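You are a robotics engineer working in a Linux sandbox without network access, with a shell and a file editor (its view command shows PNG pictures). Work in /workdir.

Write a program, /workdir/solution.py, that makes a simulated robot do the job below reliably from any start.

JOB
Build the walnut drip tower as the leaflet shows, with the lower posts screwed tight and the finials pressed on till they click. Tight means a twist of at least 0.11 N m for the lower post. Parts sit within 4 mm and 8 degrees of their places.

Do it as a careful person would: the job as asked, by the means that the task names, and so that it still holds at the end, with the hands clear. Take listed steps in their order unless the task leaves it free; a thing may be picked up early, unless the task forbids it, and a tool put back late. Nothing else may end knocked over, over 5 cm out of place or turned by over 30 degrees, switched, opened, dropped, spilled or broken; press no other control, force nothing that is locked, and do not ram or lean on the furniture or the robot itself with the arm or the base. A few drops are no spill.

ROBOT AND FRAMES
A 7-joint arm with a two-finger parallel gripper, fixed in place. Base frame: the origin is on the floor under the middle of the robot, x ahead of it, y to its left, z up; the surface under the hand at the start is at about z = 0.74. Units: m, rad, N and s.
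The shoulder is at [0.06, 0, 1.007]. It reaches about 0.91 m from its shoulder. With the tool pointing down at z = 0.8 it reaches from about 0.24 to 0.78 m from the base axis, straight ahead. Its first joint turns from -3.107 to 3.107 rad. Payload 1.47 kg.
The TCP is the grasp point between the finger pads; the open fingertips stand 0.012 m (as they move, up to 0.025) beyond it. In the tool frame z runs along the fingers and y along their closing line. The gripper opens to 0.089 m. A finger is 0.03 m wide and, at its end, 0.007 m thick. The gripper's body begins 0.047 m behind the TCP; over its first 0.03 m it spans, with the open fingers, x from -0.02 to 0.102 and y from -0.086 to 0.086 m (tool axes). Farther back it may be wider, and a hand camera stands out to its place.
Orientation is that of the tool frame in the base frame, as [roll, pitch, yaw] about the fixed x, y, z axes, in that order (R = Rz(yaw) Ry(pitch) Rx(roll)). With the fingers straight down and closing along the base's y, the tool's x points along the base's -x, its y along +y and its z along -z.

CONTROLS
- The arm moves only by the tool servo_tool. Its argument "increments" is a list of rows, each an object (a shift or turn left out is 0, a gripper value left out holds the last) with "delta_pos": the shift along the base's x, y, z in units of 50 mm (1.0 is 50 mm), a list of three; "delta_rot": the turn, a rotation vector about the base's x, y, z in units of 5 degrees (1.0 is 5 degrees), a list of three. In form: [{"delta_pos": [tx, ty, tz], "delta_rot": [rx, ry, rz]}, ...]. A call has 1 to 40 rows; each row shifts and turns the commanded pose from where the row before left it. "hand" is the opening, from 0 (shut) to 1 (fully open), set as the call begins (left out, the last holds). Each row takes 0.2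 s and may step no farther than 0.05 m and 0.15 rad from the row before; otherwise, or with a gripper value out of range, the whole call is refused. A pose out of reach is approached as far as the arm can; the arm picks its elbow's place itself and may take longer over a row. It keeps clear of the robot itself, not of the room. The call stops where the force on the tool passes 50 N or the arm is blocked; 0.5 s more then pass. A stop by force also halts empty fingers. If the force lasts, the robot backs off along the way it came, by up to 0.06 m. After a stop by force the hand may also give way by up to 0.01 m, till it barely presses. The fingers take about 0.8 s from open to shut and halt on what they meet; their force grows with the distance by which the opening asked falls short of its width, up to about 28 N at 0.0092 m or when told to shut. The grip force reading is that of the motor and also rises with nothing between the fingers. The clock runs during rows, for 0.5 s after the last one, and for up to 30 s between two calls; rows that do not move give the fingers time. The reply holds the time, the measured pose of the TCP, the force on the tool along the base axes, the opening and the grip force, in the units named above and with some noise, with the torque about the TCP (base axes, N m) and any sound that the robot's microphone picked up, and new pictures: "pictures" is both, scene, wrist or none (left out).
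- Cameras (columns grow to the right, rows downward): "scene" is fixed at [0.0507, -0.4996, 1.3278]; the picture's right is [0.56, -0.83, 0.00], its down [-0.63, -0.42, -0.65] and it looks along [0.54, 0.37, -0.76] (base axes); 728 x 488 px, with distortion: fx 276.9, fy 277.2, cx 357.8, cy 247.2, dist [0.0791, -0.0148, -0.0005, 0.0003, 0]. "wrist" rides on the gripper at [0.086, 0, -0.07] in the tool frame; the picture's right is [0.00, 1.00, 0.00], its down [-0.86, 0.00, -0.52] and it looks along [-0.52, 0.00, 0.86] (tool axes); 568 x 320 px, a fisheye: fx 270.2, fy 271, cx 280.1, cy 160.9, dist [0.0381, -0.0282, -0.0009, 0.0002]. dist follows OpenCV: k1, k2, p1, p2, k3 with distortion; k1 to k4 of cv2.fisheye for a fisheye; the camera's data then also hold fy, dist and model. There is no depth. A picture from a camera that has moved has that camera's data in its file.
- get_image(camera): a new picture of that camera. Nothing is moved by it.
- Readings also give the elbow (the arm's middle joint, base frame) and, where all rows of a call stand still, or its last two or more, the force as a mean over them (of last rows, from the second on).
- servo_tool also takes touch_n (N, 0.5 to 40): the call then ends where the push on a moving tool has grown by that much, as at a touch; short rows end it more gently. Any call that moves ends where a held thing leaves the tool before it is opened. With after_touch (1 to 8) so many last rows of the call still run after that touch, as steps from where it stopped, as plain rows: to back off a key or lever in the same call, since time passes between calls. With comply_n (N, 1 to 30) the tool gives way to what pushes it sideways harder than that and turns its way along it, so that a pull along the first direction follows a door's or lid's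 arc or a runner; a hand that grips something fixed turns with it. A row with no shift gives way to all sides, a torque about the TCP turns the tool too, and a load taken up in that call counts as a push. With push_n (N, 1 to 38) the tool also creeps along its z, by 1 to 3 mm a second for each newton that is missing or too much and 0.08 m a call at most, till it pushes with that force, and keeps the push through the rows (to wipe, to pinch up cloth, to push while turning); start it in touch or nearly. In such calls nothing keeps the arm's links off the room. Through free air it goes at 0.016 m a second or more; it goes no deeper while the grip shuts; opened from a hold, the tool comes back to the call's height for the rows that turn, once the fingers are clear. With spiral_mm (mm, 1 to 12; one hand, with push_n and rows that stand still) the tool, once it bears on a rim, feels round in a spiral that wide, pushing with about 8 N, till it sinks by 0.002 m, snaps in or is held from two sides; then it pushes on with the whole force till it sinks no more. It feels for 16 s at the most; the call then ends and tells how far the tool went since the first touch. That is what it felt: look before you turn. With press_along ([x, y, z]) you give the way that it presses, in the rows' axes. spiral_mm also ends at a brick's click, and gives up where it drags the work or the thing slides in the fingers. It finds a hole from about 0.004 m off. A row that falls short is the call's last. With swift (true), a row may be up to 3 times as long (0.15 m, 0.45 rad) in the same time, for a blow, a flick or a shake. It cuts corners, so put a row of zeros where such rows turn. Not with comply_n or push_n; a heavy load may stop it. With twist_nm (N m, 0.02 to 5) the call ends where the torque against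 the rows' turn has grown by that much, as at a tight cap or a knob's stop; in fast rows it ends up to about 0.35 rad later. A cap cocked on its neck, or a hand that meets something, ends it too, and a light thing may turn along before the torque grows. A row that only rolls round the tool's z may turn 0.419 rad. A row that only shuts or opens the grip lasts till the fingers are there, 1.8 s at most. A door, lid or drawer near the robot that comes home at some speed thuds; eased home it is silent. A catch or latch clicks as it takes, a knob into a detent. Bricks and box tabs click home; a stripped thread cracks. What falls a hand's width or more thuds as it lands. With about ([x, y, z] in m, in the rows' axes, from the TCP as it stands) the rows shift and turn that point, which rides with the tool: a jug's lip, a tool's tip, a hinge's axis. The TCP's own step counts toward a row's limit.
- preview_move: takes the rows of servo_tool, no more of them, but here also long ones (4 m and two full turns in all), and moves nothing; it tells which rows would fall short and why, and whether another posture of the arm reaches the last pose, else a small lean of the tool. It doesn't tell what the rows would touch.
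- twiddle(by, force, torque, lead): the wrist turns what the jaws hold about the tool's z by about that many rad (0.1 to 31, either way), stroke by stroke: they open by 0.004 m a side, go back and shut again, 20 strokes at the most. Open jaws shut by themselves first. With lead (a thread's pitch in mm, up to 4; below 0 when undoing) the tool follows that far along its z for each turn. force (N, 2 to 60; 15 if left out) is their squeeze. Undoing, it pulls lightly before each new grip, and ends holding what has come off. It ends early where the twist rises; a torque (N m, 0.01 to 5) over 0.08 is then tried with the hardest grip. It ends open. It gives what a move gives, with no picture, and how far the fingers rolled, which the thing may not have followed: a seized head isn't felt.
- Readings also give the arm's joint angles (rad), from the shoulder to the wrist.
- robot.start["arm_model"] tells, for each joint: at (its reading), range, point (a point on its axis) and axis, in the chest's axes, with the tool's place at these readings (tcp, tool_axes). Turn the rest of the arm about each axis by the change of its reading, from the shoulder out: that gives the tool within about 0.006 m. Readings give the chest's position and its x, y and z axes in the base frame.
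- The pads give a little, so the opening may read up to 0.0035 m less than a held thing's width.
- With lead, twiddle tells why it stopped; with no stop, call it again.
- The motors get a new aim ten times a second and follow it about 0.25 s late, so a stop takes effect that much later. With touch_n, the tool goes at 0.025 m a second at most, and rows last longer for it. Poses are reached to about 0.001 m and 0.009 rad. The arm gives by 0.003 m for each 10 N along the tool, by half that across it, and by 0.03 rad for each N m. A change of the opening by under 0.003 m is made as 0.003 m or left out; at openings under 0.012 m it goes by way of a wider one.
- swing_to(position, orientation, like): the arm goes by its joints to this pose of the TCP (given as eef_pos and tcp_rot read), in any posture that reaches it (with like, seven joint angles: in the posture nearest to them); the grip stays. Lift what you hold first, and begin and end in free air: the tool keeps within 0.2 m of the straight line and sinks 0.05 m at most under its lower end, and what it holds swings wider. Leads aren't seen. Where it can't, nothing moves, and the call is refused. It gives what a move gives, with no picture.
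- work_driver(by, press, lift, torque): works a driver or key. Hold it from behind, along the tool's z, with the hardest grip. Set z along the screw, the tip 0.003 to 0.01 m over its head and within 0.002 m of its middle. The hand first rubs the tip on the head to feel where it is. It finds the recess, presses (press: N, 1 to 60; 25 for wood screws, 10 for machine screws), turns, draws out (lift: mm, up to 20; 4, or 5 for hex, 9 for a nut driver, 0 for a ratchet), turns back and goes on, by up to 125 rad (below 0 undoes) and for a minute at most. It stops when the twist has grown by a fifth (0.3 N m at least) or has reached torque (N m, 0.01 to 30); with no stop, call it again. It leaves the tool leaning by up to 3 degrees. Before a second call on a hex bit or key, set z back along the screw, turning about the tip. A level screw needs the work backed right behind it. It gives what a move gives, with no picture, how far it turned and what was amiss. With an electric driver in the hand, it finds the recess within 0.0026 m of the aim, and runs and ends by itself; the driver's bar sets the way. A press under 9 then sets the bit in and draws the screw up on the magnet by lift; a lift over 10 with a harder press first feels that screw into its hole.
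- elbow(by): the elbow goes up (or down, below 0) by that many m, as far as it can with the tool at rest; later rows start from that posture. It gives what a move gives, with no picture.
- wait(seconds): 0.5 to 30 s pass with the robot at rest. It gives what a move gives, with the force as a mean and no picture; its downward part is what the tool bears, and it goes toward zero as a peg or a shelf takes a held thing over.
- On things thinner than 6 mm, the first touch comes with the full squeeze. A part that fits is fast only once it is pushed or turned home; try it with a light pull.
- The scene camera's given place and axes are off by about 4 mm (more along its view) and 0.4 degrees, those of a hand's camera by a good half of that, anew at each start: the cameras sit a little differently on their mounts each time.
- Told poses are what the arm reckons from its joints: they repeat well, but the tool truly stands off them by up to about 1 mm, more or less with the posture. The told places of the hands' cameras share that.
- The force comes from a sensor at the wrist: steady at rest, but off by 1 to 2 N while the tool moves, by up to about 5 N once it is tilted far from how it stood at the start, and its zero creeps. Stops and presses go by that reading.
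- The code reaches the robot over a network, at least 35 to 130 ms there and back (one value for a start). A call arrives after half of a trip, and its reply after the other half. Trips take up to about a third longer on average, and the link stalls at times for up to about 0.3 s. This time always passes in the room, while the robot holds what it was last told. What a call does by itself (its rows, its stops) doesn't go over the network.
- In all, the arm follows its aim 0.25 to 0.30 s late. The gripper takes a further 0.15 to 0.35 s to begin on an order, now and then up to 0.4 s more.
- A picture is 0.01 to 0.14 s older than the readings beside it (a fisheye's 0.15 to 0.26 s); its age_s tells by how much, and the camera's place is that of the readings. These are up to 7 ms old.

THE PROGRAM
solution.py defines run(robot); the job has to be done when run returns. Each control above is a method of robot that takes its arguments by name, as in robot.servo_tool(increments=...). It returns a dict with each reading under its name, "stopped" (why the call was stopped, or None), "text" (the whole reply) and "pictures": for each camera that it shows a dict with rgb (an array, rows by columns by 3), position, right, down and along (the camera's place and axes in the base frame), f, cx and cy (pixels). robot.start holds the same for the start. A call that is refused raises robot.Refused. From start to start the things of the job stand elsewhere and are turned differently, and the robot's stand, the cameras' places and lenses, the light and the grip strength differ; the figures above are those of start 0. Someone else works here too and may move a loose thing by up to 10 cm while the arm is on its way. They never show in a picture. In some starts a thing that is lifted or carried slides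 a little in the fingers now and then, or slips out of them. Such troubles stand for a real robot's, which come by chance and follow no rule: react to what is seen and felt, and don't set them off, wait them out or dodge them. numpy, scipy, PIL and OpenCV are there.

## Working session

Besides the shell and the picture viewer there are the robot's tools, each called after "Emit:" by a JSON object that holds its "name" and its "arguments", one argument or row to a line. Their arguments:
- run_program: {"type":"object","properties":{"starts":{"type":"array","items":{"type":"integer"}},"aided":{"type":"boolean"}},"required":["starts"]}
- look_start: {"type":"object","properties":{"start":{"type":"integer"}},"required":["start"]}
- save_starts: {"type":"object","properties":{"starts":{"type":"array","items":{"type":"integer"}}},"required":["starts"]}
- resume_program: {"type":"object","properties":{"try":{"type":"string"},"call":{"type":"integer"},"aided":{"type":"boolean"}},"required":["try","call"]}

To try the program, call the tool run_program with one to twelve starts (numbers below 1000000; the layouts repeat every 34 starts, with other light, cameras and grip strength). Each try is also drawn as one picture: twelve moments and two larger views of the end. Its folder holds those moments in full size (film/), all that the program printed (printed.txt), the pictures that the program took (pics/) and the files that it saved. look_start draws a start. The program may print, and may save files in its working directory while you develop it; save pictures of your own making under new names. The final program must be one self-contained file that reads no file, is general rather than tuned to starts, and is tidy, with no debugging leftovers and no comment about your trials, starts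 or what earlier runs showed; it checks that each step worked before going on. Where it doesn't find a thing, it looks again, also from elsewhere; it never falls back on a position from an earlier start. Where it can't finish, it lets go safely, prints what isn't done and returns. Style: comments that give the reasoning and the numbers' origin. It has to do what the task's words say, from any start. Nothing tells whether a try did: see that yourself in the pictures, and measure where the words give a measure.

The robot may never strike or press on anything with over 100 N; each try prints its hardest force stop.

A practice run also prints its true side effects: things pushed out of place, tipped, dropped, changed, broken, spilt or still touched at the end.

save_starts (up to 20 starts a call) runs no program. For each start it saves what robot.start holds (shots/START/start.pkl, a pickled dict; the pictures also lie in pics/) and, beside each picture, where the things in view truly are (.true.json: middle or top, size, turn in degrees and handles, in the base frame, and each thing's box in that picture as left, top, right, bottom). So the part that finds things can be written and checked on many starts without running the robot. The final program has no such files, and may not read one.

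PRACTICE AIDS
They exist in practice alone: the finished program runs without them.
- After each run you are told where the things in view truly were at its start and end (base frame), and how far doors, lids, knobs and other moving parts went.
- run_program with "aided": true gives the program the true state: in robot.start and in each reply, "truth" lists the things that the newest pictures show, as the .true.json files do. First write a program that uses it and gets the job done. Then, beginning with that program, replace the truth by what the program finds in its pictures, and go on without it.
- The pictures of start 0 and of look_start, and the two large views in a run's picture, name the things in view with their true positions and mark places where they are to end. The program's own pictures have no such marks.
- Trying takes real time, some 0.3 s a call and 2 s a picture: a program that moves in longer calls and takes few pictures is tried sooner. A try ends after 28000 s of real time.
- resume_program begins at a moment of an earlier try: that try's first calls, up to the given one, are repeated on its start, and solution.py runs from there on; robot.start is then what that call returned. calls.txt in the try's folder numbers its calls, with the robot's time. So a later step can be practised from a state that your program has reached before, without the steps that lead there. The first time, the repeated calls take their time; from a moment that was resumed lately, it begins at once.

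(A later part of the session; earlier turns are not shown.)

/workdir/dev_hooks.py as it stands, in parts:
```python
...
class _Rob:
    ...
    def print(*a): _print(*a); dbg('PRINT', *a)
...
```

```bash
cd /workdir && for s in 11 15 17 21 26 20 30; do echo "=== $s"; grep -n "step 13" -A22 runs/018_start$s/trace.txt | head -34 | cut -c1-220; done
```

```text
=== 11
223:[263 886] ==== step 13 finial cpu 311 q3 -0.014
224-[263 886] plan finial pick [15.  24.6  0. ] cost 1.43 1.85 at [821.7 238.1 751.4] tilt 1
225-[265 894]   remeasure finial 2 [ 0.6  0.6 -1. ] tilt 0.5 r 0.74 z 739.4
226-[265 894]   remeasure finial 1 [-0.2  0.  -1.1] tilt 0.5 r 0.71 z 738.2
227-[265 894]   grounded [0.1 0.  0.6] 
228-[269 900]     grip 0.0 -> 20.9 28.1 [0.1 0.2 0.3]
229-[270 902]   hold [0.4 0.3 0.1] [ 0. -0.  0.] support 0.59 w 0.0209 
230-[271 907]   hold [ 0.1  0.4 -0.1] [0. 0. 0.] support 0.51 w 0.0209 
231-[271 907]   refit [-0.1 -0.2  0. ] -0.03 support 0.46 err [-0.2 -0.8 -4.8] truetilt 0
232-[276 913]   inserted [0.8 0.1 1.3] [-0.4  0.2  4. ] [38.4 24.2 -0.1]
233-[277 914]     grip 33.0 -> 32.8 0.1 [-0.   0.2  0.6]
234-[280 922]     servo_tool 1075.2 [-0.3 -0.5 19.2] heard: snap
235-[283 927]   refit [-0.3 -0.3  0. ] 0.43 support 0.54 err [-0.4 -1.1 -4.8] truetilt 0
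236-[283 927]   remeasure finial 2 [0.5 0.4 0.5] tilt 0.9 r 0.46 z 1028.7
237-[283 927]   remeasure finial 2 [0.5 0.4 0.5] tilt 0.9 r 0.46 z 1028.7
238-[283 927] placed finial [ 0.9 -0.1  0.1] tilt 0.1 
239-[283 927] ==== step 14 finial cpu 315 q3 0.15
240-[283 927] plan finial pick [127.5  -0.2   0.9] cost 0.86 1.94 at [773.8  17.2 753.4] tilt 1
241-[285 942]   remeasure finial 2 [-0.1  0.7  2.7] tilt 1.6 r 0.57 z 745.1
242-[285 942]   remeasure finial 1 [ 0.3 -0.5 -0.6] tilt 1.8 r 0.53 z 744.4
243-[285 942]   grounded [-0.3  0.3  0.8] 
244-[289 947]     grip 0.0 -> 20.5 27.8 [ 0.1  0.2 -0. ]
245-[290 949]   SLID [-2.7  0.5  2.1] [ 0.  -1.5 -0. ] support 0.52 w 0.0205 
=== 15
193:[218 888] ==== step 13 finial cpu 398 q3 0.215
194-[218 888] plan finial pick [ 7.5 38.4 -0. ] cost 3.07 4.27 at [916.7  77.9 750. ] tilt 0
195-[219 908]   remeasure finial 1 [-0.7  0.9  1.1] tilt 0.4 r 0.70 z 740.2
196-[219 908]   remeasure finial 1 [-0.   0.   0.2] tilt 0.6 r 0.72 z 740.3
197-[219 908]   grounded [ 0.   0.  -0.1] 
198-[223 914]     grip 0.0 -> 20.8 28.1 [-0.6  0.   0.1]
199-[224 916]   hold [-0.  -0.8 -0. ] [-0. -0.  0.] support 0.69 w 0.0208 
200-[225 922]   hold [-0.  -0.8 -0. ] [-0. -0.  0.] support 0.64 w 0.0208 
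201-[225 922]   refit [-0.9  0.4  0. ] -0.07 support 0.62 err [-0.2  1.2 -4.8] truetilt 0
202-[230 928]   inserted [0.6 0.3 1.5] [-1.1  0.3  3.8] [24.5 38.   0.1]
203-[231 929]     grip 33.0 -> 32.3 0.0 [-0.8  0.4  0.5]
204-[234 938]     servo_tool 1075.1 [-1.6  0.5 17.1] heard: snap
205-[237 943]   refit [ 0.5 -0.2  0. ] -0.06 support 0.61 err [ 0.2  1.  -4.8] truetilt 0
206-[237 943]   remeasure finial 2 [0.1 0.1 1. ] tilt 1.1 r 0.41 z 1029.2
207-[237 943]   remeasure finial 2 [0.1 0.1 1. ] tilt 1.1 r 0.41 z 1029.2
208-[237 943] placed finial [0.1 0.  0.2] tilt 0.1 
209-[237 943] ==== step 14 finial cpu 415 q3 0.199
210-[237 943] plan finial pick [-15.    8.6   0.1] cost 1.57 1.62 at [793.4  -2.7 758.6] tilt 1
211-[239 965]   remeasure finial 2 [ 0.3  0.5 -0.9] tilt 0.2 r 0.52 z 746.7
212-[239 965]   remeasure finial 1 [-2.1  0.8 -3.5] tilt 1.0 r 0.55 z 743.2
213-[239 965]   grounded [-0.3  0.  -0.6] 
214-[239 965] PRINT Step 14: the finial needs another grasp.
215-[239 965] ==== step 14 finial cpu 430 q3 -0.017
=== 17
200:[226 861] ==== step 13 finial cpu 353 q3 -0.143
201-[226 861] plan finial pick [-30.1  38.4   0.1] cost 3.12 3.42 at [ 700.4 -558.   753.1] tilt 0
202-[227 882]   remeasure finial 1 None
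203-[227 882] PRINT Step 13: the finial isn't where it was.
204-[227 882] hunt finial [ 700.4 -558.   753.1]
205-[230 889]   remeasure finial 3 None
206-[230 889]   found ['[ 531.8 -551.1  758.3] tilt 1 r 0.58', '[ 752.3 -478.8  751.9] tilt 0 r 0.70']
207:[230 889] ==== step 13 finial cpu 369 q3 -0.433
208-[230 889] plan finial pick [-22.7  38.3   0.4] cost 3.12 3.28 at [ 752.3 -478.8  751.9] tilt 0
209-[232 907]   remeasure finial 2 [-0.7 -0.4 -0.2] tilt 0.4 r 0.73 z 740.7
210-[232 907]   remeasure finial 1 [ 0.1 -0.1 -1.4] tilt 0.2 r 0.76 z 739.3
211-[232 907]   grounded [ 0.  -0.  -0.7] 
212-[236 912]     grip 0.0 -> 20.4 27.3 [0.7 0.4 0.8]
213-[237 914]   hold [ 0.1 -0.  -0.1] [-0.   0.1 -0. ] support 0.72 w 0.0204 
214-[238 921]   hold [ 0.2 -0.3 -0.1] [-0.   0.1 -0. ] support 0.71 w 0.0204 
215-[238 921]   refit [-0.2  0.4  0. ] 0.09 support 0.59 err [-1.   1.6 -4.7] truetilt 0
216-[243 927]   inserted [ 0.6 -0.5  1.3] [0.1 0.4 4.7] [-18.3  38.3   0. ]
217-[244 928]     grip 33.0 -> 33.1 0.1 [0.6 0.3 1. ]
218-[247 937]     servo_tool 1075.0 [-1.   0.4 21. ] heard: snap
219-[250 941]   refit [0.  0.3 0. ] -0.15 support 0.52 err [-1.   1.9 -4.7] truetilt 0
220-[250 941]   remeasure finial 2 [ 0.7 -1.   2.7] tilt 1.0 r 0.38 z 1030.9
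221-[250 941]   remeasure finial 2 [ 0.7 -1.   2.7] tilt 1.0 r 0.38 z 1030.9
222-[250 941] placed finial [-0.5 -0.7  0.4] tilt 0.1 
223-[250 941] ==== step 14 finial cpu 387 q3 -0.08
224-[250 941] plan finial pick [-67.5   8.7   0.1] cost 0.62 1.01 at [ 531.8 -551.1  758.3] tilt 1
225-[252 963]   remeasure finial 2 [-0.1 -0.4 -0.9] tilt 0.8 r 0.61 z 746.4
226-[252 963]   remeasure finial 1 [-0.1  0.5 -1.1] tilt 1.1 r 0.61 z 745.3
227-[252 963]   grounded [-0.1  0.1 -0.3] 
228-[256 968]     grip 0.0 -> 20.8 27.7 [-0.1  0.1  0.6]
229-[257 970]   hold [-0.5  0.4 -0.1] [ 0.  -0.1  0. ] support 0.52 w 0.0208 
=== 21
213:[256 780] ==== step 13 finial cpu 410 q3 0.209
214-[256 780] plan finial pick [30.  24.4  0. ] cost 1.96 2.2 at [843.1 177.4 750.3] tilt 0
215-[258 790]   remeasure finial 2 [ 0.8 -1.  -0.7] tilt 0.3 r 0.69 z 738.6
216-[258 790]   remeasure finial 1 [-0.2 -0.1 -0.7] tilt 0.3 r 0.73 z 737.9
217-[258 790]   grounded [0.1 0.1 1.3] 
218-[262 795]     grip 0.0 -> 20.9 27.6 [-0.1  0.2  0.3]
219-[263 797]   hold [-0.3 -0.1 -0.1] [ 0.  -0.1  0. ] support 0.58 w 0.0209 
220-[264 803]   hold [-0.1  0.3  0.1] [ 0.1 -0.1  0. ] support 0.52 w 0.0209 
221-[264 803]   refit [-0.6 -0.7  0. ] -0.0 support 0.53 err [-1.2 -0.8 -4.9] truetilt 0
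222-[269 809]   inserted [0.7 0.7 1.6] [-0.4 -0.3  4.1] [33.5 24.4  0. ]
223-[270 810]     grip 33.0 -> 32.4 0.1 [-0.1  0.1  0.4]
224-[277 827]     servo_tool 1073.9 [-2.  -1.8 18.7] heard: snap
225-[280 831]   refit [0.6 0.8 0. ] -0.05 support 0.48 err [-0.6  0.  -4.9] truetilt 0
226-[280 831]   remeasure finial 2 [0.6 0.2 2.1] tilt 2.1 r 0.44 z 1030.2
227-[280 831]   remeasure finial 2 [0.6 0.2 2.1] tilt 2.1 r 0.44 z 1030.2
228-[280 831] placed finial [-0.3 -0.4  0.3] tilt 0.1 
229-[280 831] ==== step 14 finial cpu 417 q3 0.138
230-[280 831] plan finial pick [7.5 0.9 0.3] cost 0.0 0.59 at [731.4  33.8 758.6] tilt 1
231-[282 838]   remeasure finial 2 [-0.4 -0.9 -3.4] tilt 1.1 r 0.58 z 744.3
232-[282 838]   remeasure finial 1 [-0.9 -0.1 -1.5] tilt 0.7 r 0.50 z 742.8
233-[282 838]   grounded [0.6 0.3 1.6] 
234-[286 843]     grip 0.0 -> 20.9 27.5 [-0.   0.1  0.4]
235-[287 845]   hold [-0.2  0.4  0.1] [ 0.  -0.1 -0. ] support 0.43 w 0.0209 
=== 26
232:[263 880] ==== step 13 finial cpu 249 q3 0.36
233-[263 880] plan finial pick [-37.8  44.2   0.4] cost 3.61 4.57 at [895.4 -42.6 752. ] tilt 0
234-[265 900]   remeasure finial 2 [ 0.  -0.  -0.5] tilt 1.0 r 0.61 z 740.5
235-[265 900]   remeasure finial 1 [ 0.2 -0.  -2. ] tilt 0.9 r 0.64 z 738.5
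236-[265 900]   grounded [ 0.   0.1 -0.5] 
237-[269 905]     grip 0.0 -> 20.4 28.3 [-1.3  0.3  0.5]
238-[270 906]   hold [0.1 0.4 0.1] [ 0.   0.1 -0. ] support 0.71 w 0.0204 
239-[272 914]     elbow
240-[272 914]   hold [-0.   0.9 -0.1] [ 0.   0.1 -0. ] support 0.67 w 0.0204 
241-[272 914]   refit [-0.2 -0.7  0. ] 0.07 support 0.55 err [ 0.1 -0.2 -4.7] truetilt 0
242-[277 920]   inserted [0.5 0.5 1.6] [-0.2 -0.8  4.8] [ 9.7 44.4  0.7]
243-[278 921]     grip 33.0 -> 32.3 0.0 [ 0.  -0.7  0.5]
244-[286 939] PRINT Step 13: the finial doesn't click.
245-[286 939] hunt finial [ 559.1  206.8 1040.8]
246-[288 943]     elbow
247-[290 946]     elbow
248-[291 947]   remeasure finial 3 [0.3 0.1 1.8] tilt 0.7 r 0.45 z 1030.1
249-[291 947]   found ['[857.7 189.7 750.6] tilt 1 r 0.51', '[ 559.   206.6 1041.1] tilt 1 r 0.45']
250:[291 947] ==== step 13 finial cpu 262 q3 0.093
251-[291 947] plan finial pick [25.   0.6  0.3] cost 0.3 0.77 at [ 559.   206.6 1041.1] tilt 1
252-[293 954]   remeasure finial 2 [ 0.2  0.1 -0. ] tilt 0.7 r 0.39 z 1030.0
253-[293 954]   remeasure finial 1 [-0.7 -0.3 -1.6] tilt 1.0 r 0.34 z 1028.5
254-[293 954]   grounded [0. 0. 0.] 
255-[297 959]     grip 0.0 -> 20.7 28.2 [-0.2  0.3  0. ]
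256-[298 961]   SLID [-1.7  0.6  1.2] [ 0.  -0.4 -0. ] support 0.43 w 0.0207 
257-[299 963]   hold [-0.1 -0.2 -0.2] [0. 0. 0.] support 0.46 w 0.0207 
258-[299 963]   refit [0.1 0.5 0. ] 0.04 support 0.59 err [ 0.2  0.3 -4.7] truetilt 0
259-[304 969]   inserted [0.  0.1 0.6] [-0.6  0.   4. ] [25.   0.8 -0.2]
260-[305 970]     grip 33.0 -> 32.6 0.2 [-0.2  0.2  0.1]
261-[313 986] PRINT Step 13: the finial doesn't click.
262-[313 986] hunt finial [ 558.7  207.1 1039.9]
263-[316 992]   remeasure finial 3 [ 0.4 -0.3  1.9] tilt 0.9 r 0.48 z 1030.2
264-[316 992]   found ['[857.7 189.7 750.6] tilt 1 r 0.51', '[ 559.3  206.7 1041.2] tilt 1 r 0.48']
265:[316 992] ==== step 13 finial cpu 267 q3 0.269
=== 20
249:[286 916] ==== step 13 finial cpu 487 q3 -0.298
250-[286 916] plan finial pick [-45.   24.4   0. ] cost 1.43 2.05 at [ 595.5 -602.7  756.8] tilt 0
251-[288 926]   remeasure finial 2 [-0.5 -0.3  1. ] tilt 0.2 r 0.65 z 746.8
252-[288 926]   remeasure finial 1 [-0.4  0.6 -2.4] tilt 0.7 r 0.63 z 744.3
253-[288 926]   grounded [-0.1  0.  -0.7] 
254-[292 932]     grip 0.0 -> 20.7 28.2 [ 0.3 -0.4 -0.1]
255-[293 933]   hold [-0.3  0.  -0.2] [ 0.  -0.1  0. ] support 0.52 w 0.0207 
256-[294 939]   hold [-0.1  0.  -0.1] [0. 0. 0.] support 0.44 w 0.0207 
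257-[294 939]   refit [0.4 0.3 0. ] 0.02 support 0.59 err [ 1.4  0.9 -4.9] truetilt 0
258-[299 945]   inserted [-0.2 -0.1  1.3] [0.1 0.  3.4] [-32.8  24.4  -0. ]
259-[300 946]     grip 33.0 -> 33.3 0.1 [ 0.1 -0.1  1.6]
260-[303 954]     servo_tool 1075.4 [-0.4  0.2 17.3] heard: snap
261-[306 958]   refit [-0.3 -0.6  0. ] -0.12 support 0.59 err [ 1.1  0.3 -4.9] truetilt 0
262-[306 958]   remeasure finial 2 [ 0.2 -0.   1.6] tilt 1.5 r 0.50 z 1029.7
263-[306 958]   remeasure finial 2 [ 0.2 -0.   1.6] tilt 1.5 r 0.50 z 1029.7
264-[306 958] placed finial [-0.4  0.6  0.3] tilt 0.2 
265-[306 958] ==== step 14 finial cpu 493 q3 -0.082
266-[306 958] plan finial pick [-90.2  31.9   0.3] cost 3.45 3.97 at [ 532.5 -648.7  750.9] tilt 0
267-[308 979]   remeasure finial 2 [-0.6 -0.1  0.2] tilt 0.3 r 0.68 z 740.1
268-[308 979]   remeasure finial 1 [ 0.   0.2 -0.7] tilt 0.5 r 0.68 z 739.3
269-[308 979]   grounded [ 0.  -0.  -0.1] 
270-[312 984]     grip 0.0 -> 20.7 28.1 [ 0.3  0.1 -0. ]
271-[313 986]   hold [-0.2 -0.3 -0.2] [ 0. -0.  0.] support 0.59 w 0.0207 
=== 30
198:[224 760] ==== step 13 finial cpu 252 q3 -0.314
199-[224 760] plan finial pick [-90.1  23.7   0.3] cost 2.8 3.2 at [ 599.2 -545.6  752.9] tilt 0
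200-[226 780]   remeasure finial 2 [ 0.8 -0.5 -1.9] tilt 0.9 r 0.63 z 740.0
201-[226 780]   remeasure finial 1 [ 0.   0.7 -1.5] tilt 1.4 r 0.59 z 738.6
202-[226 780]   grounded [ 0.  -0.1 -0. ] 
203-[230 785]     grip 0.0 -> 20.7 27.6 [-0.6  0.5 -0.7]
204-[231 787]   hold [-0.3 -0.4 -0.2] [-0.  -0.1  0. ] support 0.49 w 0.0207 
205-[232 793]   hold [ 0.2 -0.8  0.1] [-0.  0.  0.] support 0.38 w 0.0207 
206-[232 793]   refit [-0.1  0.9  0. ] -0.08 support 0.61 err [ 0.5  0.8 -4.9] truetilt 0
207-[237 799]   inserted [-0.3 -0.4  0.7] [-0.9  0.4  3. ] [-26.2  24.1   0.1]
208-[238 801]     grip 33.0 -> 32.9 0.0 [-1.2  0.2 -0.5]
209-[241 809]     servo_tool 1075.2 [-1.2  1.  20.6] heard: snap
210-[244 814]   refit [ 0.4 -0.5  0. ] -0.04 support 0.58 err [ 0.9  0.4 -4.9] truetilt 0
211-[244 814]   remeasure finial 2 [ 0.  -0.1  1.5] tilt 1.8 r 0.55 z 1029.6
212-[244 814]   remeasure finial 2 [ 0.  -0.1  1.5] tilt 1.8 r 0.55 z 1029.6
213-[244 814] placed finial [-0.   0.4  0.3] tilt 0.2 
214-[244 814] ==== step 14 finial cpu 269 q3 -0.297
215-[244 814] plan finial pick [-82.7  16.2   0.7] cost 1.11 1.67 at [ 519.6 -560.9  752.3] tilt 1
216-[246 827]   remeasure finial 2 [ 0.5 -0.2 -1.9] tilt 0.2 r 0.60 z 739.5
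217-[246 827]   remeasure finial 1 [-0.   0.5 -1.6] tilt 0.2 r 0.60 z 737.8
218-[246 827]   grounded [ 0.  -0.1  0.5] 
219-[250 833]     grip 0.0 -> 20.7 27.9 [-0.4  0.5 -0.4]
220-[251 834]   SLID [ 0.1 -0.4 -2.1] [-0.  -2.7  0. ] support 0.51 w 0.0207 
```

```bash
cd /workdir && sed -n 275,290p runs/018_start26/calls.txt | cut -c1-420; echo; sed -n 268,279p runs/018_start21/calls.txt | cut -c1-420; ls runs/018_start26 | head -50; cat runs/018_start26/printed.txt | tail -20
```

```text
275 917.0 s servo_tool
276 917.9 s servo_tool
277 919.6 s servo_tool
278 921.2 s servo_tool
279 923.0 s servo_tool
280 925.9 s servo_tool
281 930.1 s servo_tool
282 931.4 s servo_tool
283 934.2 s servo_tool
284 935.2 s servo_tool
285 937.8 s servo_tool
286 939.0 s servo_tool
287 941.4 s servo_tool
288 942.6 s elbow
289 944.4 s servo_tool
290 945.6 s elbow

268 807.1 s servo_tool
269 808.6 s servo_tool
270 810.3 s servo_tool
271 812.0 s servo_tool
272 814.3 s servo_tool
273 818.6 s servo_tool
274 819.8 s servo_tool
275 822.5 s servo_tool
276 823.7 s servo_tool
277 826.7 s servo_tool
278 827.9 s servo_tool
279 829.3 s servo_tool
calls.txt
film
film.png
log.pkl
pics
printed.txt
solution.py
state_107.pkl
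state_123.pkl
state_136.pkl
state_153.pkl
state_170.pkl
state_183.pkl
state_19.pkl
state_199.pkl
state_215.pkl
state_231.pkl
state_247.pkl
state_263.pkl
state_291.pkl
state_316.pkl
state_342.pkl
state_367.pkl
state_38.pkl
state_392.pkl
state_418.pkl
state_443.pkl
state_469.pkl
state_495.pkl
state_520.pkl
state_57.pkl
state_74.pkl
state_90.pkl
trace.txt
Step 7: the brew glass has slipped out of the fingers.
Step 8: the stone filter has slipped out of the fingers.
Step 13: the finial doesn't click.
Step 13: the finial doesn't click.
Step 13: the finial doesn't click.
Step 13: the finial doesn't click.
Step 13: the finial doesn't click.
Step 13: the finial doesn't click.
Step 13: the finial doesn't click.
Step 13: the finial doesn't click.
Step 13: the finial doesn't click.
Step 13: the finial doesn't click.
Step 13: the finial doesn't click.
Giving up: the finial could not be set in place. Not in place: finial, finial, seat ring, drip valve, water glass, lid
```

```bash
cd /workdir && cat > solution.py <<'E'
def run(robot):
    def show(tag,r):
        print(tag, r['time'], r['eef_pos'], r['wrist_force'], r['stopped'], [l for l in r['text'].splitlines() if l.startswith('heard')])
    show('start', robot.start)
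    r=robot.servo_tool(increments=[{'delta_pos':[0,0,-0.04]}]*18, touch_n=25); show('t25',r); print(r['text'])
    r=robot.wait(seconds=1); show('wait',r)
    for k in range(6):
        r=robot.servo_tool(increments=[{'delta_pos':[0,0,-0.03]},{},{}]); show('step',r)
        if r['stopped']: break
    r=robot.servo_tool(increments=[{'delta_pos':[0,0,0.2]}]*3, pictures='both'); show('up',r)
E
```

```text
(no output)
```

Emit:
{"name": "resume_program", "arguments": {
  "try": "018_start26",
  "call": 280,
  "aided": true
}}

```text
start 26: the program ran to its end; ended at 940 s after 9 calls; force stops 0; side effects: none; picture: runs/019_start26/film.png
truly, at the start (base frame, m): walnut tower base middle [0.555, 0.279, 0.754], turned 92.0 degrees; upper post middle [0.427, 0.481, 0.82], turned -43.0 degrees; tower shelf middle [0.791, 0.119, 0.758], turned -45.0 degrees; white seat ring middle [0.629, 0.056, 0.754], turned -45.0 degrees; upper post middle [0.467, 0.444, 0.82], turned -43.0 degrees; tower shelf middle [0.733, 0.062, 0.758], turned -45.0 degrees; white seat ring middle [0.682, 0.003, 0.754], turned -45.0 degrees; drip carafe middle [0.278, 0.496, 0.796], turned -43.0 degrees; carafe cover middle [0.202, 0.437, 0.753], turned -43.0 degrees; brew glass middle [0.42, 0.369, 0.793], turned -38.0 degrees; stone filter middle [0.286, 0.38, 0.775], turned -43.0 degrees; shower dish middle [0.35, 0.142, 0.748], turned 86.0 degrees; drip valve middle [0.764, -0.109, 0.77], turned -176.0 degrees; water glass middle [0.153, 0.373, 0.794], turned -106.0 degrees; tower lid middle [0.607, -0.03, 0.76], turned -45.0 degrees; lower post middle [0.313, 0.586, 0.824], turned -43.0 degrees
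truly, at the end (base frame, m): walnut tower base middle [0.555, 0.279, 0.754], turned 93.0 degrees; upper post middle [0.558, 0.207, 0.964], turned -85.0 degrees; tower shelf middle [0.555, 0.279, 0.885], turned 93.0 degrees; white seat ring middle [0.629, 0.056, 0.754], turned -45.0 degrees; upper post middle [0.552, 0.35, 0.964], turned -55.0 degrees; tower shelf middle [0.555, 0.278, 1.023], turned 93.0 degrees; white seat ring middle [0.555, 0.279, 0.89], turned -10.0 degrees; drip carafe middle [0.555, 0.279, 0.808], turned -77.0 degrees; carafe cover middle [0.556, 0.28, 0.858], turned -100.0 degrees; brew glass middle [0.555, 0.279, 0.921], turned -46.0 degrees; stone filter middle [0.554, 0.279, 0.931], turned -34.0 degrees; shower dish middle [0.555, 0.28, 0.97], turned 89.0 degrees; drip valve middle [0.764, -0.109, 0.77], turned -176.0 degrees; water glass middle [0.153, 0.373, 0.794], turned -106.0 degrees; tower lid middle [0.607, -0.03, 0.76], turned -45.0 degrees; lower post middle [0.558, 0.207, 0.837], turned -103.0 degrees
start 925.9 [0.5584, 0.2071, 1.0965] [0.1, 0.4, -0.2] None []
t25 930.1 [0.5607, 0.2068, 1.0761] [-0.8, 0.3, 23.5] None []
time: 930.1
eef_pos: [0.5607, 0.2068, 1.0761]
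tcp_rot: [-3.134, -0.03, 0.442]
wrist_force: [-0.8, 0.3, 23.5]
ft_torque: [0.0, 0.02, 0.0]
gripper_width: 0.0
grip_force: 21.6
joint angles: [1.164, 0.307, -0.946, 1.48, 0.262, 1.452, -0.225]
elbow: [0.1458, 0.0919, 1.2768]
joints allow a turn about the tool's z of: [3.665, -2.967]
chest position: [-0.0005, -0.0001, 1.0069]
chest axes: [[1.0, 0.0, 0.0005], [0.0, 1.0, 0.0002], [-0.0005, -0.0002, 1.0]]
wait 931.7 [0.5606, 0.2069, 1.076] [-0.7, 0.3, 23.3] None []
step 932.9 [0.5608, 0.2071, 1.0753] [-0.9, -0.2, 23.7] None ['heard: snap']
step 934.2 [0.5613, 0.2067, 1.0753] [-1.0, 0.2, 26.2] None []
step 935.4 [0.5613, 0.2071, 1.0753] [-1.0, -0.3, 27.7] None []
step 936.6 [0.5616, 0.2065, 1.0751] [-1.0, 0.0, 30.7] None []
step 937.8 [0.562, 0.2069, 1.0751] [-1.1, -0.4, 31.9] None []
step 939.1 [0.5618, 0.2065, 1.075] [-0.7, 0.0, 34.9] None []
up 940.3 [0.5586, 0.2067, 1.0816] [-0.2, 0.3, -0.4] None []
```

```bash
cd /workdir && for s in 1 16 19 20 26; do echo "=== $s"; grep -n "slipped" -B7 -A7 runs/018_start$s/trace.txt | cut -c1-210 | head -64; done
```

```text
=== 1
80-[99 492] plan shelf pick [-44.9  -0.1   0.1] cost 0.3 0.59 at [722.5 192.5 758.3] tilt 0
81-[101 505]   remeasure shelf 2 [-0.8 -1.3  0.8] tilt 0.4 r 0.64 z 754.1
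82-[101 505]   remeasure shelf 1 [-0.2 -0.1 -0.5] tilt 0.6 r 0.53 z 753.6
83-[101 505]   grounded [0. 0. 0.] err [0.8 1.2 1.1] truetilt 0
84-[105 510]     grip 0.0 -> 58.0 27.7 [-0.5 -0.4 -0.2]
85-[106 512]   hold [ 0.6 -0.4  0.3] [ 0. -0. -0.] support 0.73 w 0.058 err [1.1 0.3 1.4] truetilt 0
86-[107 517]     servo_tool 982.5 [-0.6 -0.4 -0.1] stopped in row 13: the held thing left the tool
87:[108 518] PRINT Step 5: the shelf has slipped out of the fingers.
88-[108 518] hunt shelf [473.2 292.3 964.4]
89-[111 525]   remeasure shelf 3 None
90-[114 544]     elbow
91-[121 561]     elbow
92-[124 567]     elbow
93-[125 570]   found ['[664.3 134.3 758.5] tilt 0 r 0.84']
94-[125 570] ==== step 5 shelf cpu 197 q3 -0.749
=== 16
98-[113 543] ==== step 6 seat ring cpu 177 q3 -0.014
99-[113 543] plan seat ring pick [-52.5   0.2  -0.2] cost 0.0 0.02 at [ 433.3 -529.7  755.8] tilt 0
100-[115 555]   remeasure seat ring 2 [ 1.6 -0.6 -0.6] tilt 0.2 r 0.75 z 747.3
101-[115 555]   remeasure seat ring 1 [ 0.1 -0.1  0.1] tilt 0.3 r 0.71 z 747.4
102-[115 555]   grounded [-0.3  0.2 -0.7] err [ 0.6 -0.1  0.6] truetilt 0
103-[119 560]     grip 0.0 -> 15.4 27.7 [0.3 0.  0.5]
104-[120 561]     servo_tool 817.1 [0.3 0.1 0.2] stopped in row 6: the held thing left the tool
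105:[121 562] PRINT Step 6: the seat ring has slipped out of the fingers.
106-[121 562] hunt seat ring [ 433.7 -530.2  789.7]
107-[124 568]   remeasure seat ring 3 None
108-[124 568]   found ['[ 433.5 -454.7  755.6] tilt 1 r 0.61', '[ 444.3 -540.9  756.1] tilt 0 r 0.72']
109-[124 568] ==== step 6 seat ring cpu 185 q3 -0.269
110-[124 568] plan seat ring pick [-22.5   0.2  -0. ] cost 0.0 0.07 at [ 444.3 -540.9  756.1] tilt 0
111-[126 580]   remeasure seat ring 2 [ 1.   0.1 -0.8] tilt 0.4 r 0.74 z 747.3
112-[126 580]   remeasure seat ring 1 [ 0. -0. -0.] tilt 0.5 r 0.72 z 747.3
--
126-[141 606] plan brew glass pick [-15.    0.9  -0. ] cost 0.0 0.02 at [338.4 -47.  794.1] tilt 1
127-[143 614]   remeasure brew glass 2 [0.4 0.1 0.1] tilt 0.6 r 0.54 z 747.0
128-[143 614]   remeasure brew glass 1 [-1.1  0.4 -0.6] tilt 0.2 r 0.56 z 746.3
129-[143 614]   grounded [-0.8  0.3 -0.6] err [0.1 0.4 0.6] truetilt 0
130-[147 621]     grip 0.0 -> 56.0 27.8 [ 0.5 -0.   0.7]
131-[148 622]   hold [-0.4  0.1 -0.4] [-0.2 -0.  -0. ] support 0.47 w 0.056 err [0.1 0.4 1. ] truetilt 0
132-[149 625]     servo_tool 965.6 [0.4 0.2 0.5] stopped in row 6: the held thing left the tool
133:[150 626] PRINT Step 7: the brew glass has slipped out of the fingers.
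134-[150 626] hunt brew glass [ 422.7 -150.6  921.2]
135-[152 630]     elbow
136-[154 635]   remeasure brew glass 3 None
137-[154 635]   found ['[ 375.4 -248.4  764.9] tilt 90 r 0.18']
138-[154 635] ==== step 7 brew glass cpu 233 q3 0.152
139-[158 678] PRINT Step 7: the brew glass can't be grasped where it is.
140-[158 678] hunt brew glass [ 375.4 -248.4  764.9]
=== 19
25-[40 236] ==== step 2 lower post cpu 301 q3 -0.562
26-[40 236] plan lower post pick [7.5 0.  0.2] cost 0.0 0.02 at [607.4  84.8 826.3] tilt 0
27-[42 248]   remeasure lower post 2 [ 0.1 -0.4 -1.5] tilt 0.3 r 0.62 z 746.1
28-[42 248]   remeasure lower post 1 [ 0.1  0.1 -1. ] tilt 1.0 r 0.61 z 745.0
29-[42 248]   grounded [-0.3  0.1  0. ] 
30-[46 255]     grip 0.0 -> 19.5 27.9 [-0.1 -0.4  0.6]
31-[47 257]     servo_tool 906.8 [ 0.1 -0.6  0.3] stopped in row 5: the held thing left the tool
32:[48 258] PRINT Step 2: the lower post has slipped out of the fingers.
33-[48 258] hunt lower post [606.5  84.4 860.6]
34-[51 264]   remeasure lower post 3 None
35-[54 285]     elbow
36-[61 302]     elbow
37-[64 308]     elbow
38-[65 310]   found ['[ 596.5 -284.5  768.2] tilt 91 r 0.27']
39-[65 310] ==== step 2 lower post cpu 358 q3 -0.763
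=== 20
72-[99 487] ==== step 3 carafe cpu 378 q3 -0.59
73-[99 487] plan carafe pick [15.   0.4 -0. ] cost 0.0 0.05 at [516.2 155.5 796.8] tilt 0
74-[101 501]   remeasure carafe 2 [ 0.4 -0.5  0.7] tilt 0.7 r 0.63 z 747.2
75-[101 501]   remeasure carafe 1 [0.1 0.1 0.3] tilt 0.8 r 0.64 z 747.5
76-[101 501]   grounded [-0.3 -0.1 -0.7] err [ 0.3 -0.1  0.8] truetilt 0
77-[105 508]     grip 0.0 -> 49.0 27.7 [-0.3  0.   0.1]
78-[106 509]     servo_tool 885.3 [-0.2 -0.2 -0.2] stopped in row 6: the held thing left the tool
79:[107 510] PRINT Step 3: the carafe has slipped out of the fingers.
80-[107 510] hunt carafe [516.2 155.1 831.9]
81-[109 513]     elbow
82-[111 518]   remeasure carafe 3 [-1.3  2.   0.9] tilt 1.5 r 0.18 z 759.0
83-[111 518]   found ['[514.  156.3 797.6] tilt 0 r 0.60']
84-[111 518] ==== step 3 carafe cpu 389 q3 0.291
85-[111 518] plan carafe pick [22.5  0.1  0.1] cost 0.0 0.05 at [514.  156.3 797.6] tilt 0
86-[113 531]   remeasure carafe 2 [0.6 0.1 0.1] tilt 0.8 r 0.61 z 747.5
87-[113 531]   remeasure carafe 1 [-0.1  0.  -0.1] tilt 0.8 r 0.62 z 747.4
88-[113 531]   grounded [-0.3 -0.2 -0.8] err [0.2 0.3 0.9] truetilt 0
89-[117 538]     grip 0.0 -> 49.6 27.7 [-0.2  0.1  1.1]
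90-[118 539]   hold [-0.6  0.6 -0.3] [ 0.  -0.3 -0. ] support 0.67 w 0.0496 err [0.8 0.2 1.6] truetilt 0
91-[119 547]     servo_tool 1007.7 [-0.4 -0.1  0.1] stopped in row 5: the held thing left the tool
92:[120 548] PRINT Step 3: the carafe has slipped out of the fingers.
93-[120 548] hunt carafe [480.4 129.6 954. ]
94-[124 555]     elbow
95-[124 555]   remeasure carafe 3 None
96-[124 555]   found ['[475.  141.4 797.6] tilt 0 r 0.58']
97-[124 555] ==== step 3 carafe cpu 407 q3 0.281
98-[124 555] plan carafe pick [22.5  0.1  0.1] cost 0.0 0.05 at [475.  141.4 797.6] tilt 0
99-[126 569]   remeasure carafe 2 [0.5 0.2 0.1] tilt 0.6 r 0.60 z 747.4
=== 26
103-[123 567] ==== step 7 brew glass cpu 177 q3 0.304
104-[123 567] plan brew glass pick [37.5 -0.2  0.2] cost 0.0 0.04 at [420.1 368.7 793.6] tilt 0
105-[125 575]   remeasure brew glass 2 [1.1 0.1 0.6] tilt 0.2 r 0.62 z 746.9
106-[125 575]   remeasure brew glass 1 [-0.1 -0.  -0.1] tilt 0.3 r 0.63 z 746.8
107-[125 575]   grounded [-0.2 -0.1 -0.3] err [ 1.1 -0.3  0.9] truetilt 0
108-[129 582]     grip 0.0 -> 55.8 27.8 [0.2 0.5 0. ]
109-[130 583]     servo_tool 873.2 [ 0.1  0.3 -0.1] stopped in row 5: the held thing left the tool
110:[131 584] PRINT Step 7: the brew glass has slipped out of the fingers.
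111-[131 584] hunt brew glass [420.5 368.  828.8]
112-[134 589]     elbow
113-[136 592]     elbow
114-[136 592]   remeasure brew glass 3 None
115-[136 592]   found ['[421.5 367.4 793.6] tilt 0 r 0.54']
116-[136 592] ==== step 7 brew glass cpu 184 q3 0.339
117-[136 592] plan brew glass pick [37.5  0.1  0.1] cost 0.0 0.03 at [421.5 367.4 793.6] tilt 0
--
135-[155 639]   remeasure stone filter 1 [-0.  -0.1 -0.2] tilt 0.4 r 0.69 z 747.5
136-[155 639]   grounded [-0.4 -0.4 -1.3] err [0.9 0.2 0.7] truetilt 0
137-[159 645]     grip 0.0 -> 11.6 27.6 [ 0.2  0.3 -0. ]
138-[160 647]   hold [ 0.5  0.6 -0.5] [-0. -0. -0.] support 0.64 w 0.0116 err [1.1 0.8 1.2] truetilt 0
139-[161 652]   SLID [1.3 0.8 5. ] [-0.   0.1  0. ] support 0.68 w 0.0116 err [1.7 0.2 2.3] truetilt 0
140-[161 652]   refit [-0.3  0.1  0. ] -0.08 support 0.6 err [ 0.3  0.3 -4.7] truetilt 0
141-[166 658]     servo_tool 1018.0 [ 0.2  0.2 -0.2] stopped in row 11: the held thing left the tool
142:[167 659] PRINT Step 8: the stone filter has slipped out of the fingers.
143-[167 659] hunt stone filter [556.  279.1 971.1]
144-[170 665]   remeasure stone filter 3 [-1.9  0.6  0.7] tilt 0.5 r 0.49 z 902.9
145-[170 665]   found ['[553.9 280.2 932.2] tilt 0 r 0.49']
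146-[170 665] ==== step 8 stone filter cpu 199 q3 0.48
147-[170 665] plan stone filter pick [-4.9 -9.8  0.5] cost 0.7 2.49 at [553.9 280.2 932.2] tilt 0
148-[172 678]   remeasure stone filter 2 [ 0.7 -0.2 -0.5] tilt 0.2 r 0.63 z 902.4
149-[172 678]   remeasure stone filter 1 [ 0.3 -0.1  0.4] tilt 0.1 r 0.63 z 902.8
```

```bash
cd /workdir && for d in runs/*; do if [ -f $d/trace.txt ]; then n=$(grep -c "left the tool" $d/trace.txt); m=$(grep -c "placed" $d/trace.txt); s=$(grep -c "SLID" $d/trace.txt); l=$(grep -c "isn't where" $d/trace.txt); [ $m -gt 0 ] && echo "$d placed $m slips $n slid $s moved $l"; fi; done
```

```text
runs/009_start6 placed 5 slips 0 slid 0 moved 0
runs/011_start0 placed 5 slips 0 slid 0 moved 1
runs/011_start13 placed 1 slips 0 slid 0 moved 0
runs/011_start19 placed 2 slips 0 slid 0 moved 0
runs/011_start6 placed 5 slips 0 slid 0 moved 0
runs/013_start6 placed 9 slips 0 slid 0 moved 0
runs/014_start6 placed 1 slips 0 slid 0 moved 0
runs/015_start13 placed 13 slips 0 slid 0 moved 0
runs/015_start6 placed 13 slips 0 slid 0 moved 0
runs/018_start1 placed 4 slips 1 slid 0 moved 0
runs/018_start11 placed 13 slips 0 slid 2 moved 1
runs/018_start15 placed 13 slips 0 slid 3 moved 0
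runs/018_start16 placed 6 slips 2 slid 1 moved 2
runs/018_start17 placed 13 slips 0 slid 3 moved 1
runs/018_start19 placed 1 slips 1 slid 0 moved 1
runs/018_start20 placed 18 slips 2 slid 3 moved 0
runs/018_start21 placed 13 slips 0 slid 1 moved 0
runs/018_start26 placed 12 slips 2 slid 4 moved 0
runs/018_start30 placed 18 slips 0 slid 4 moved 0
```

```bash
cd /workdir && sed -n 86,150p runs/018_start1/trace.txt | cut -c1-200; tail -5 runs/018_start1/printed.txt
```

```text
[107 517]     servo_tool 982.5 [-0.6 -0.4 -0.1] stopped in row 13: the held thing left the tool
[108 518] PRINT Step 5: the shelf has slipped out of the fingers.
[108 518] hunt shelf [473.2 292.3 964.4]
[111 525]   remeasure shelf 3 None
[114 544]     elbow
[121 561]     elbow
[124 567]     elbow
[125 570]   found ['[664.3 134.3 758.5] tilt 0 r 0.84']
[125 570] ==== step 5 shelf cpu 197 q3 -0.749
[125 570] plan shelf pick [-44.8  -0.1   0.1] cost 0.0 0.29 at [664.3 134.3 758.5] tilt 0
[127 606]   remeasure shelf 2 [-0.3 -1.3  0.4] tilt 0.1 r 0.71 z 753.9
[127 606]   remeasure shelf 1 [-0.3 -0.  -0.6] tilt 0.5 r 0.59 z 753.4
[127 606]   grounded [0. 0. 0.] err [1.  1.  0.9] truetilt 0
[131 612]     grip 0.0 -> 58.0 27.4 [-0.6 -0.5 -0.1]
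[132 614]   hold [-0.  -0.1  0.1] [0.  0.  0.1] support 0.72 w 0.058 err [0.7 0.4 1.4] truetilt 0
[133 620]   hold [-0.1 -0.2 -0.2] [0.1 0.  0. ] support 0.73 w 0.058 err [0.8 0.2 1.5] truetilt 0
[133 620]   refit [-0.9  0.2  0. ] 0.16 support 0.6 err [ 0.2  2.1 -4.7] truetilt 0
[138 625]     servo_tool 933.0 [-1.  -1.2 -0.2] stopped in row 4: touch
[141 628]   NOT IN [ 1.2  0.8 37.5] [-0.9 -0.8 -0.6] [-35.7  -0.2  -0.2]
[142 629]   hold [-0.1 -0.2 -0. ] [ 0.1  0.1 -0. ] support 0.71 w 0.058 err [0.4 0.5 1.2] truetilt 0
[142 629]   refit [ 0.1 -0.1  0. ] 0.03 support 0.59 err [ 0.3  2.  -4.7] truetilt 0
[147 636]     servo_tool 908.4 [-1.2 -0.9  0.3] stopped in row 13: touch
[151 642]     servo_tool 933.9 [-0.9 -0.9 -0.9] stopped in row 4: touch
[155 648]     servo_tool 907.7 [ 0.2 -1.3  0.9] stopped in row 13: touch
[159 655]     servo_tool 906.9 [ 2.2 -1.9 -0.8] stopped in row 13: touch
[163 662]     servo_tool 907.1 [-0.7 -0.6  0.9] stopped in row 14: touch
[167 670]     servo_tool 906.8 [-1.2 -0.4  0.8] stopped in row 13: touch
[171 677]     servo_tool 907.0 [-0.7 -0.9  0.5] stopped in row 13: touch
[174 681]   NOT IN [-0.1  1.3 37. ] [-0.9 -1.  -1. ] [-36.2  -0.3   0.3]
[175 683]   hold [-0.  -0.5 -0.3] [0.1 0.6 0. ] support 0.72 w 0.058 err [0.4 1.2 0.9] truetilt 1
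[175 683]   refit [0.1 0.1 0. ] -0.07 support 0.57 err [ 0.4  2.1 -4.7] truetilt 0
[180 690]     servo_tool 907.0 [-0.6  0.   0.4] stopped in row 13: touch
[184 697]     servo_tool 907.0 [-1.1 -0.7  0.6] stopped in row 13: touch
[188 703]     servo_tool 932.0 [-0.7 -0.4 -0.5] stopped in row 4: touch
[192 709]     servo_tool 906.9 [ 2.2 -1.7  0.8] stopped in row 13: touch
[196 716]     servo_tool 906.9 [ 0.  -1.   0.7] stopped in row 13: touch
[200 724]     servo_tool 906.9 [-0.8 -0.1  0.7] stopped in row 13: touch
[204 729]     servo_tool 932.8 [-0.9 -0.8 -0.8] stopped in row 4: touch
[208 733]     servo_tool 934.7 [-0.1 -0.8 -0.4] stopped in row 3: touch
[212 739]     servo_tool 907.0 [ 1.5 -2.   0.4] stopped in row 13: touch
[216 745]     servo_tool 935.4 [-0.8 -0.9  0.4] stopped in row 3: touch
[220 751]     servo_tool 906.3 [ 1.   2.6 -1.5] stopped in row 14: touch
[224 758]     servo_tool 906.8 [-0.3  0.   0.6] stopped in row 14: touch
[228 766]     servo_tool 906.7 [-1.3  0.4  0.4] stopped in row 12: touch
[232 771]     servo_tool 934.4 [-1.  -0.9 -0.2] stopped in row 3: touch
[236 775]     servo_tool 934.8 [-0.7 -0.8  0. ] stopped in row 3: touch
[240 779]     servo_tool 934.7 [-0.9 -0.4  0. ] stopped in row 4: touch
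[244 783]     servo_tool 934.8 [-0.5 -0.2 -0.5] stopped in row 3: touch
[248 789]     servo_tool 912.5 [ 2.8  1.9 -1.9] stopped in row 11: touch
[252 794]     servo_tool 934.6 [-0.5  0.   0. ] stopped in row 4: touch
[256 798]     servo_tool 933.9 [-1.7  0.  -0.5] stopped in row 3: touch
[260 802]     servo_tool 933.3 [-2.2  0.1  0.1] stopped in row 4: touch
[264 806]     servo_tool 934.5 [-0.7 -0.2  0.5] stopped in row 3: touch
[268 810]     servo_tool 934.8 [-1.  -0.4  0.1] stopped in row 4: touch
[272 814]     servo_tool 934.7 [-0.7 -0.9 -0.1] stopped in row 4: touch
[275 816]   NOT IN [-2.1  2.5 37.3] [-0.7 -0.4 -1.1] [-36.2  -0.4  -0.3]
[276 818]   hold [-0.1 -0.2 -0.5] [ 0.1  0.3 -0. ] support 0.71 w 0.058 err [0.5 1.2 1.1] truetilt 0
[276 818] PRINT Step 5: the shelf doesn't go into its place.
[277 820]     servo_tool 934.5 [-0.5 -0.3  0.1] stopped in row 5: touch
[279 822]     grip 70.0 -> 70.0 0.0 [-0.7 -0.3 -0.3]
[280 824] PRINT Step 5: the shelf was left where it was.
[280 824] hunt shelf [440.6 317.9 921. ]
[283 831]   remeasure shelf 3 None
[292 872]     elbow
[295 879]     elbow
Step 5: no shelf is to be seen.
Step 5: no shelf is to be seen.
Step 5: no shelf is to be seen.
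Step 5: no shelf is to be seen.
Giving up: the shelf could not be set in place. Not in place: shelf, seat ring, brew glass, stone filter, shower dish, upper post, upper post, shelf, finial, finial, seat ring, drip valve, water glass, lid
```

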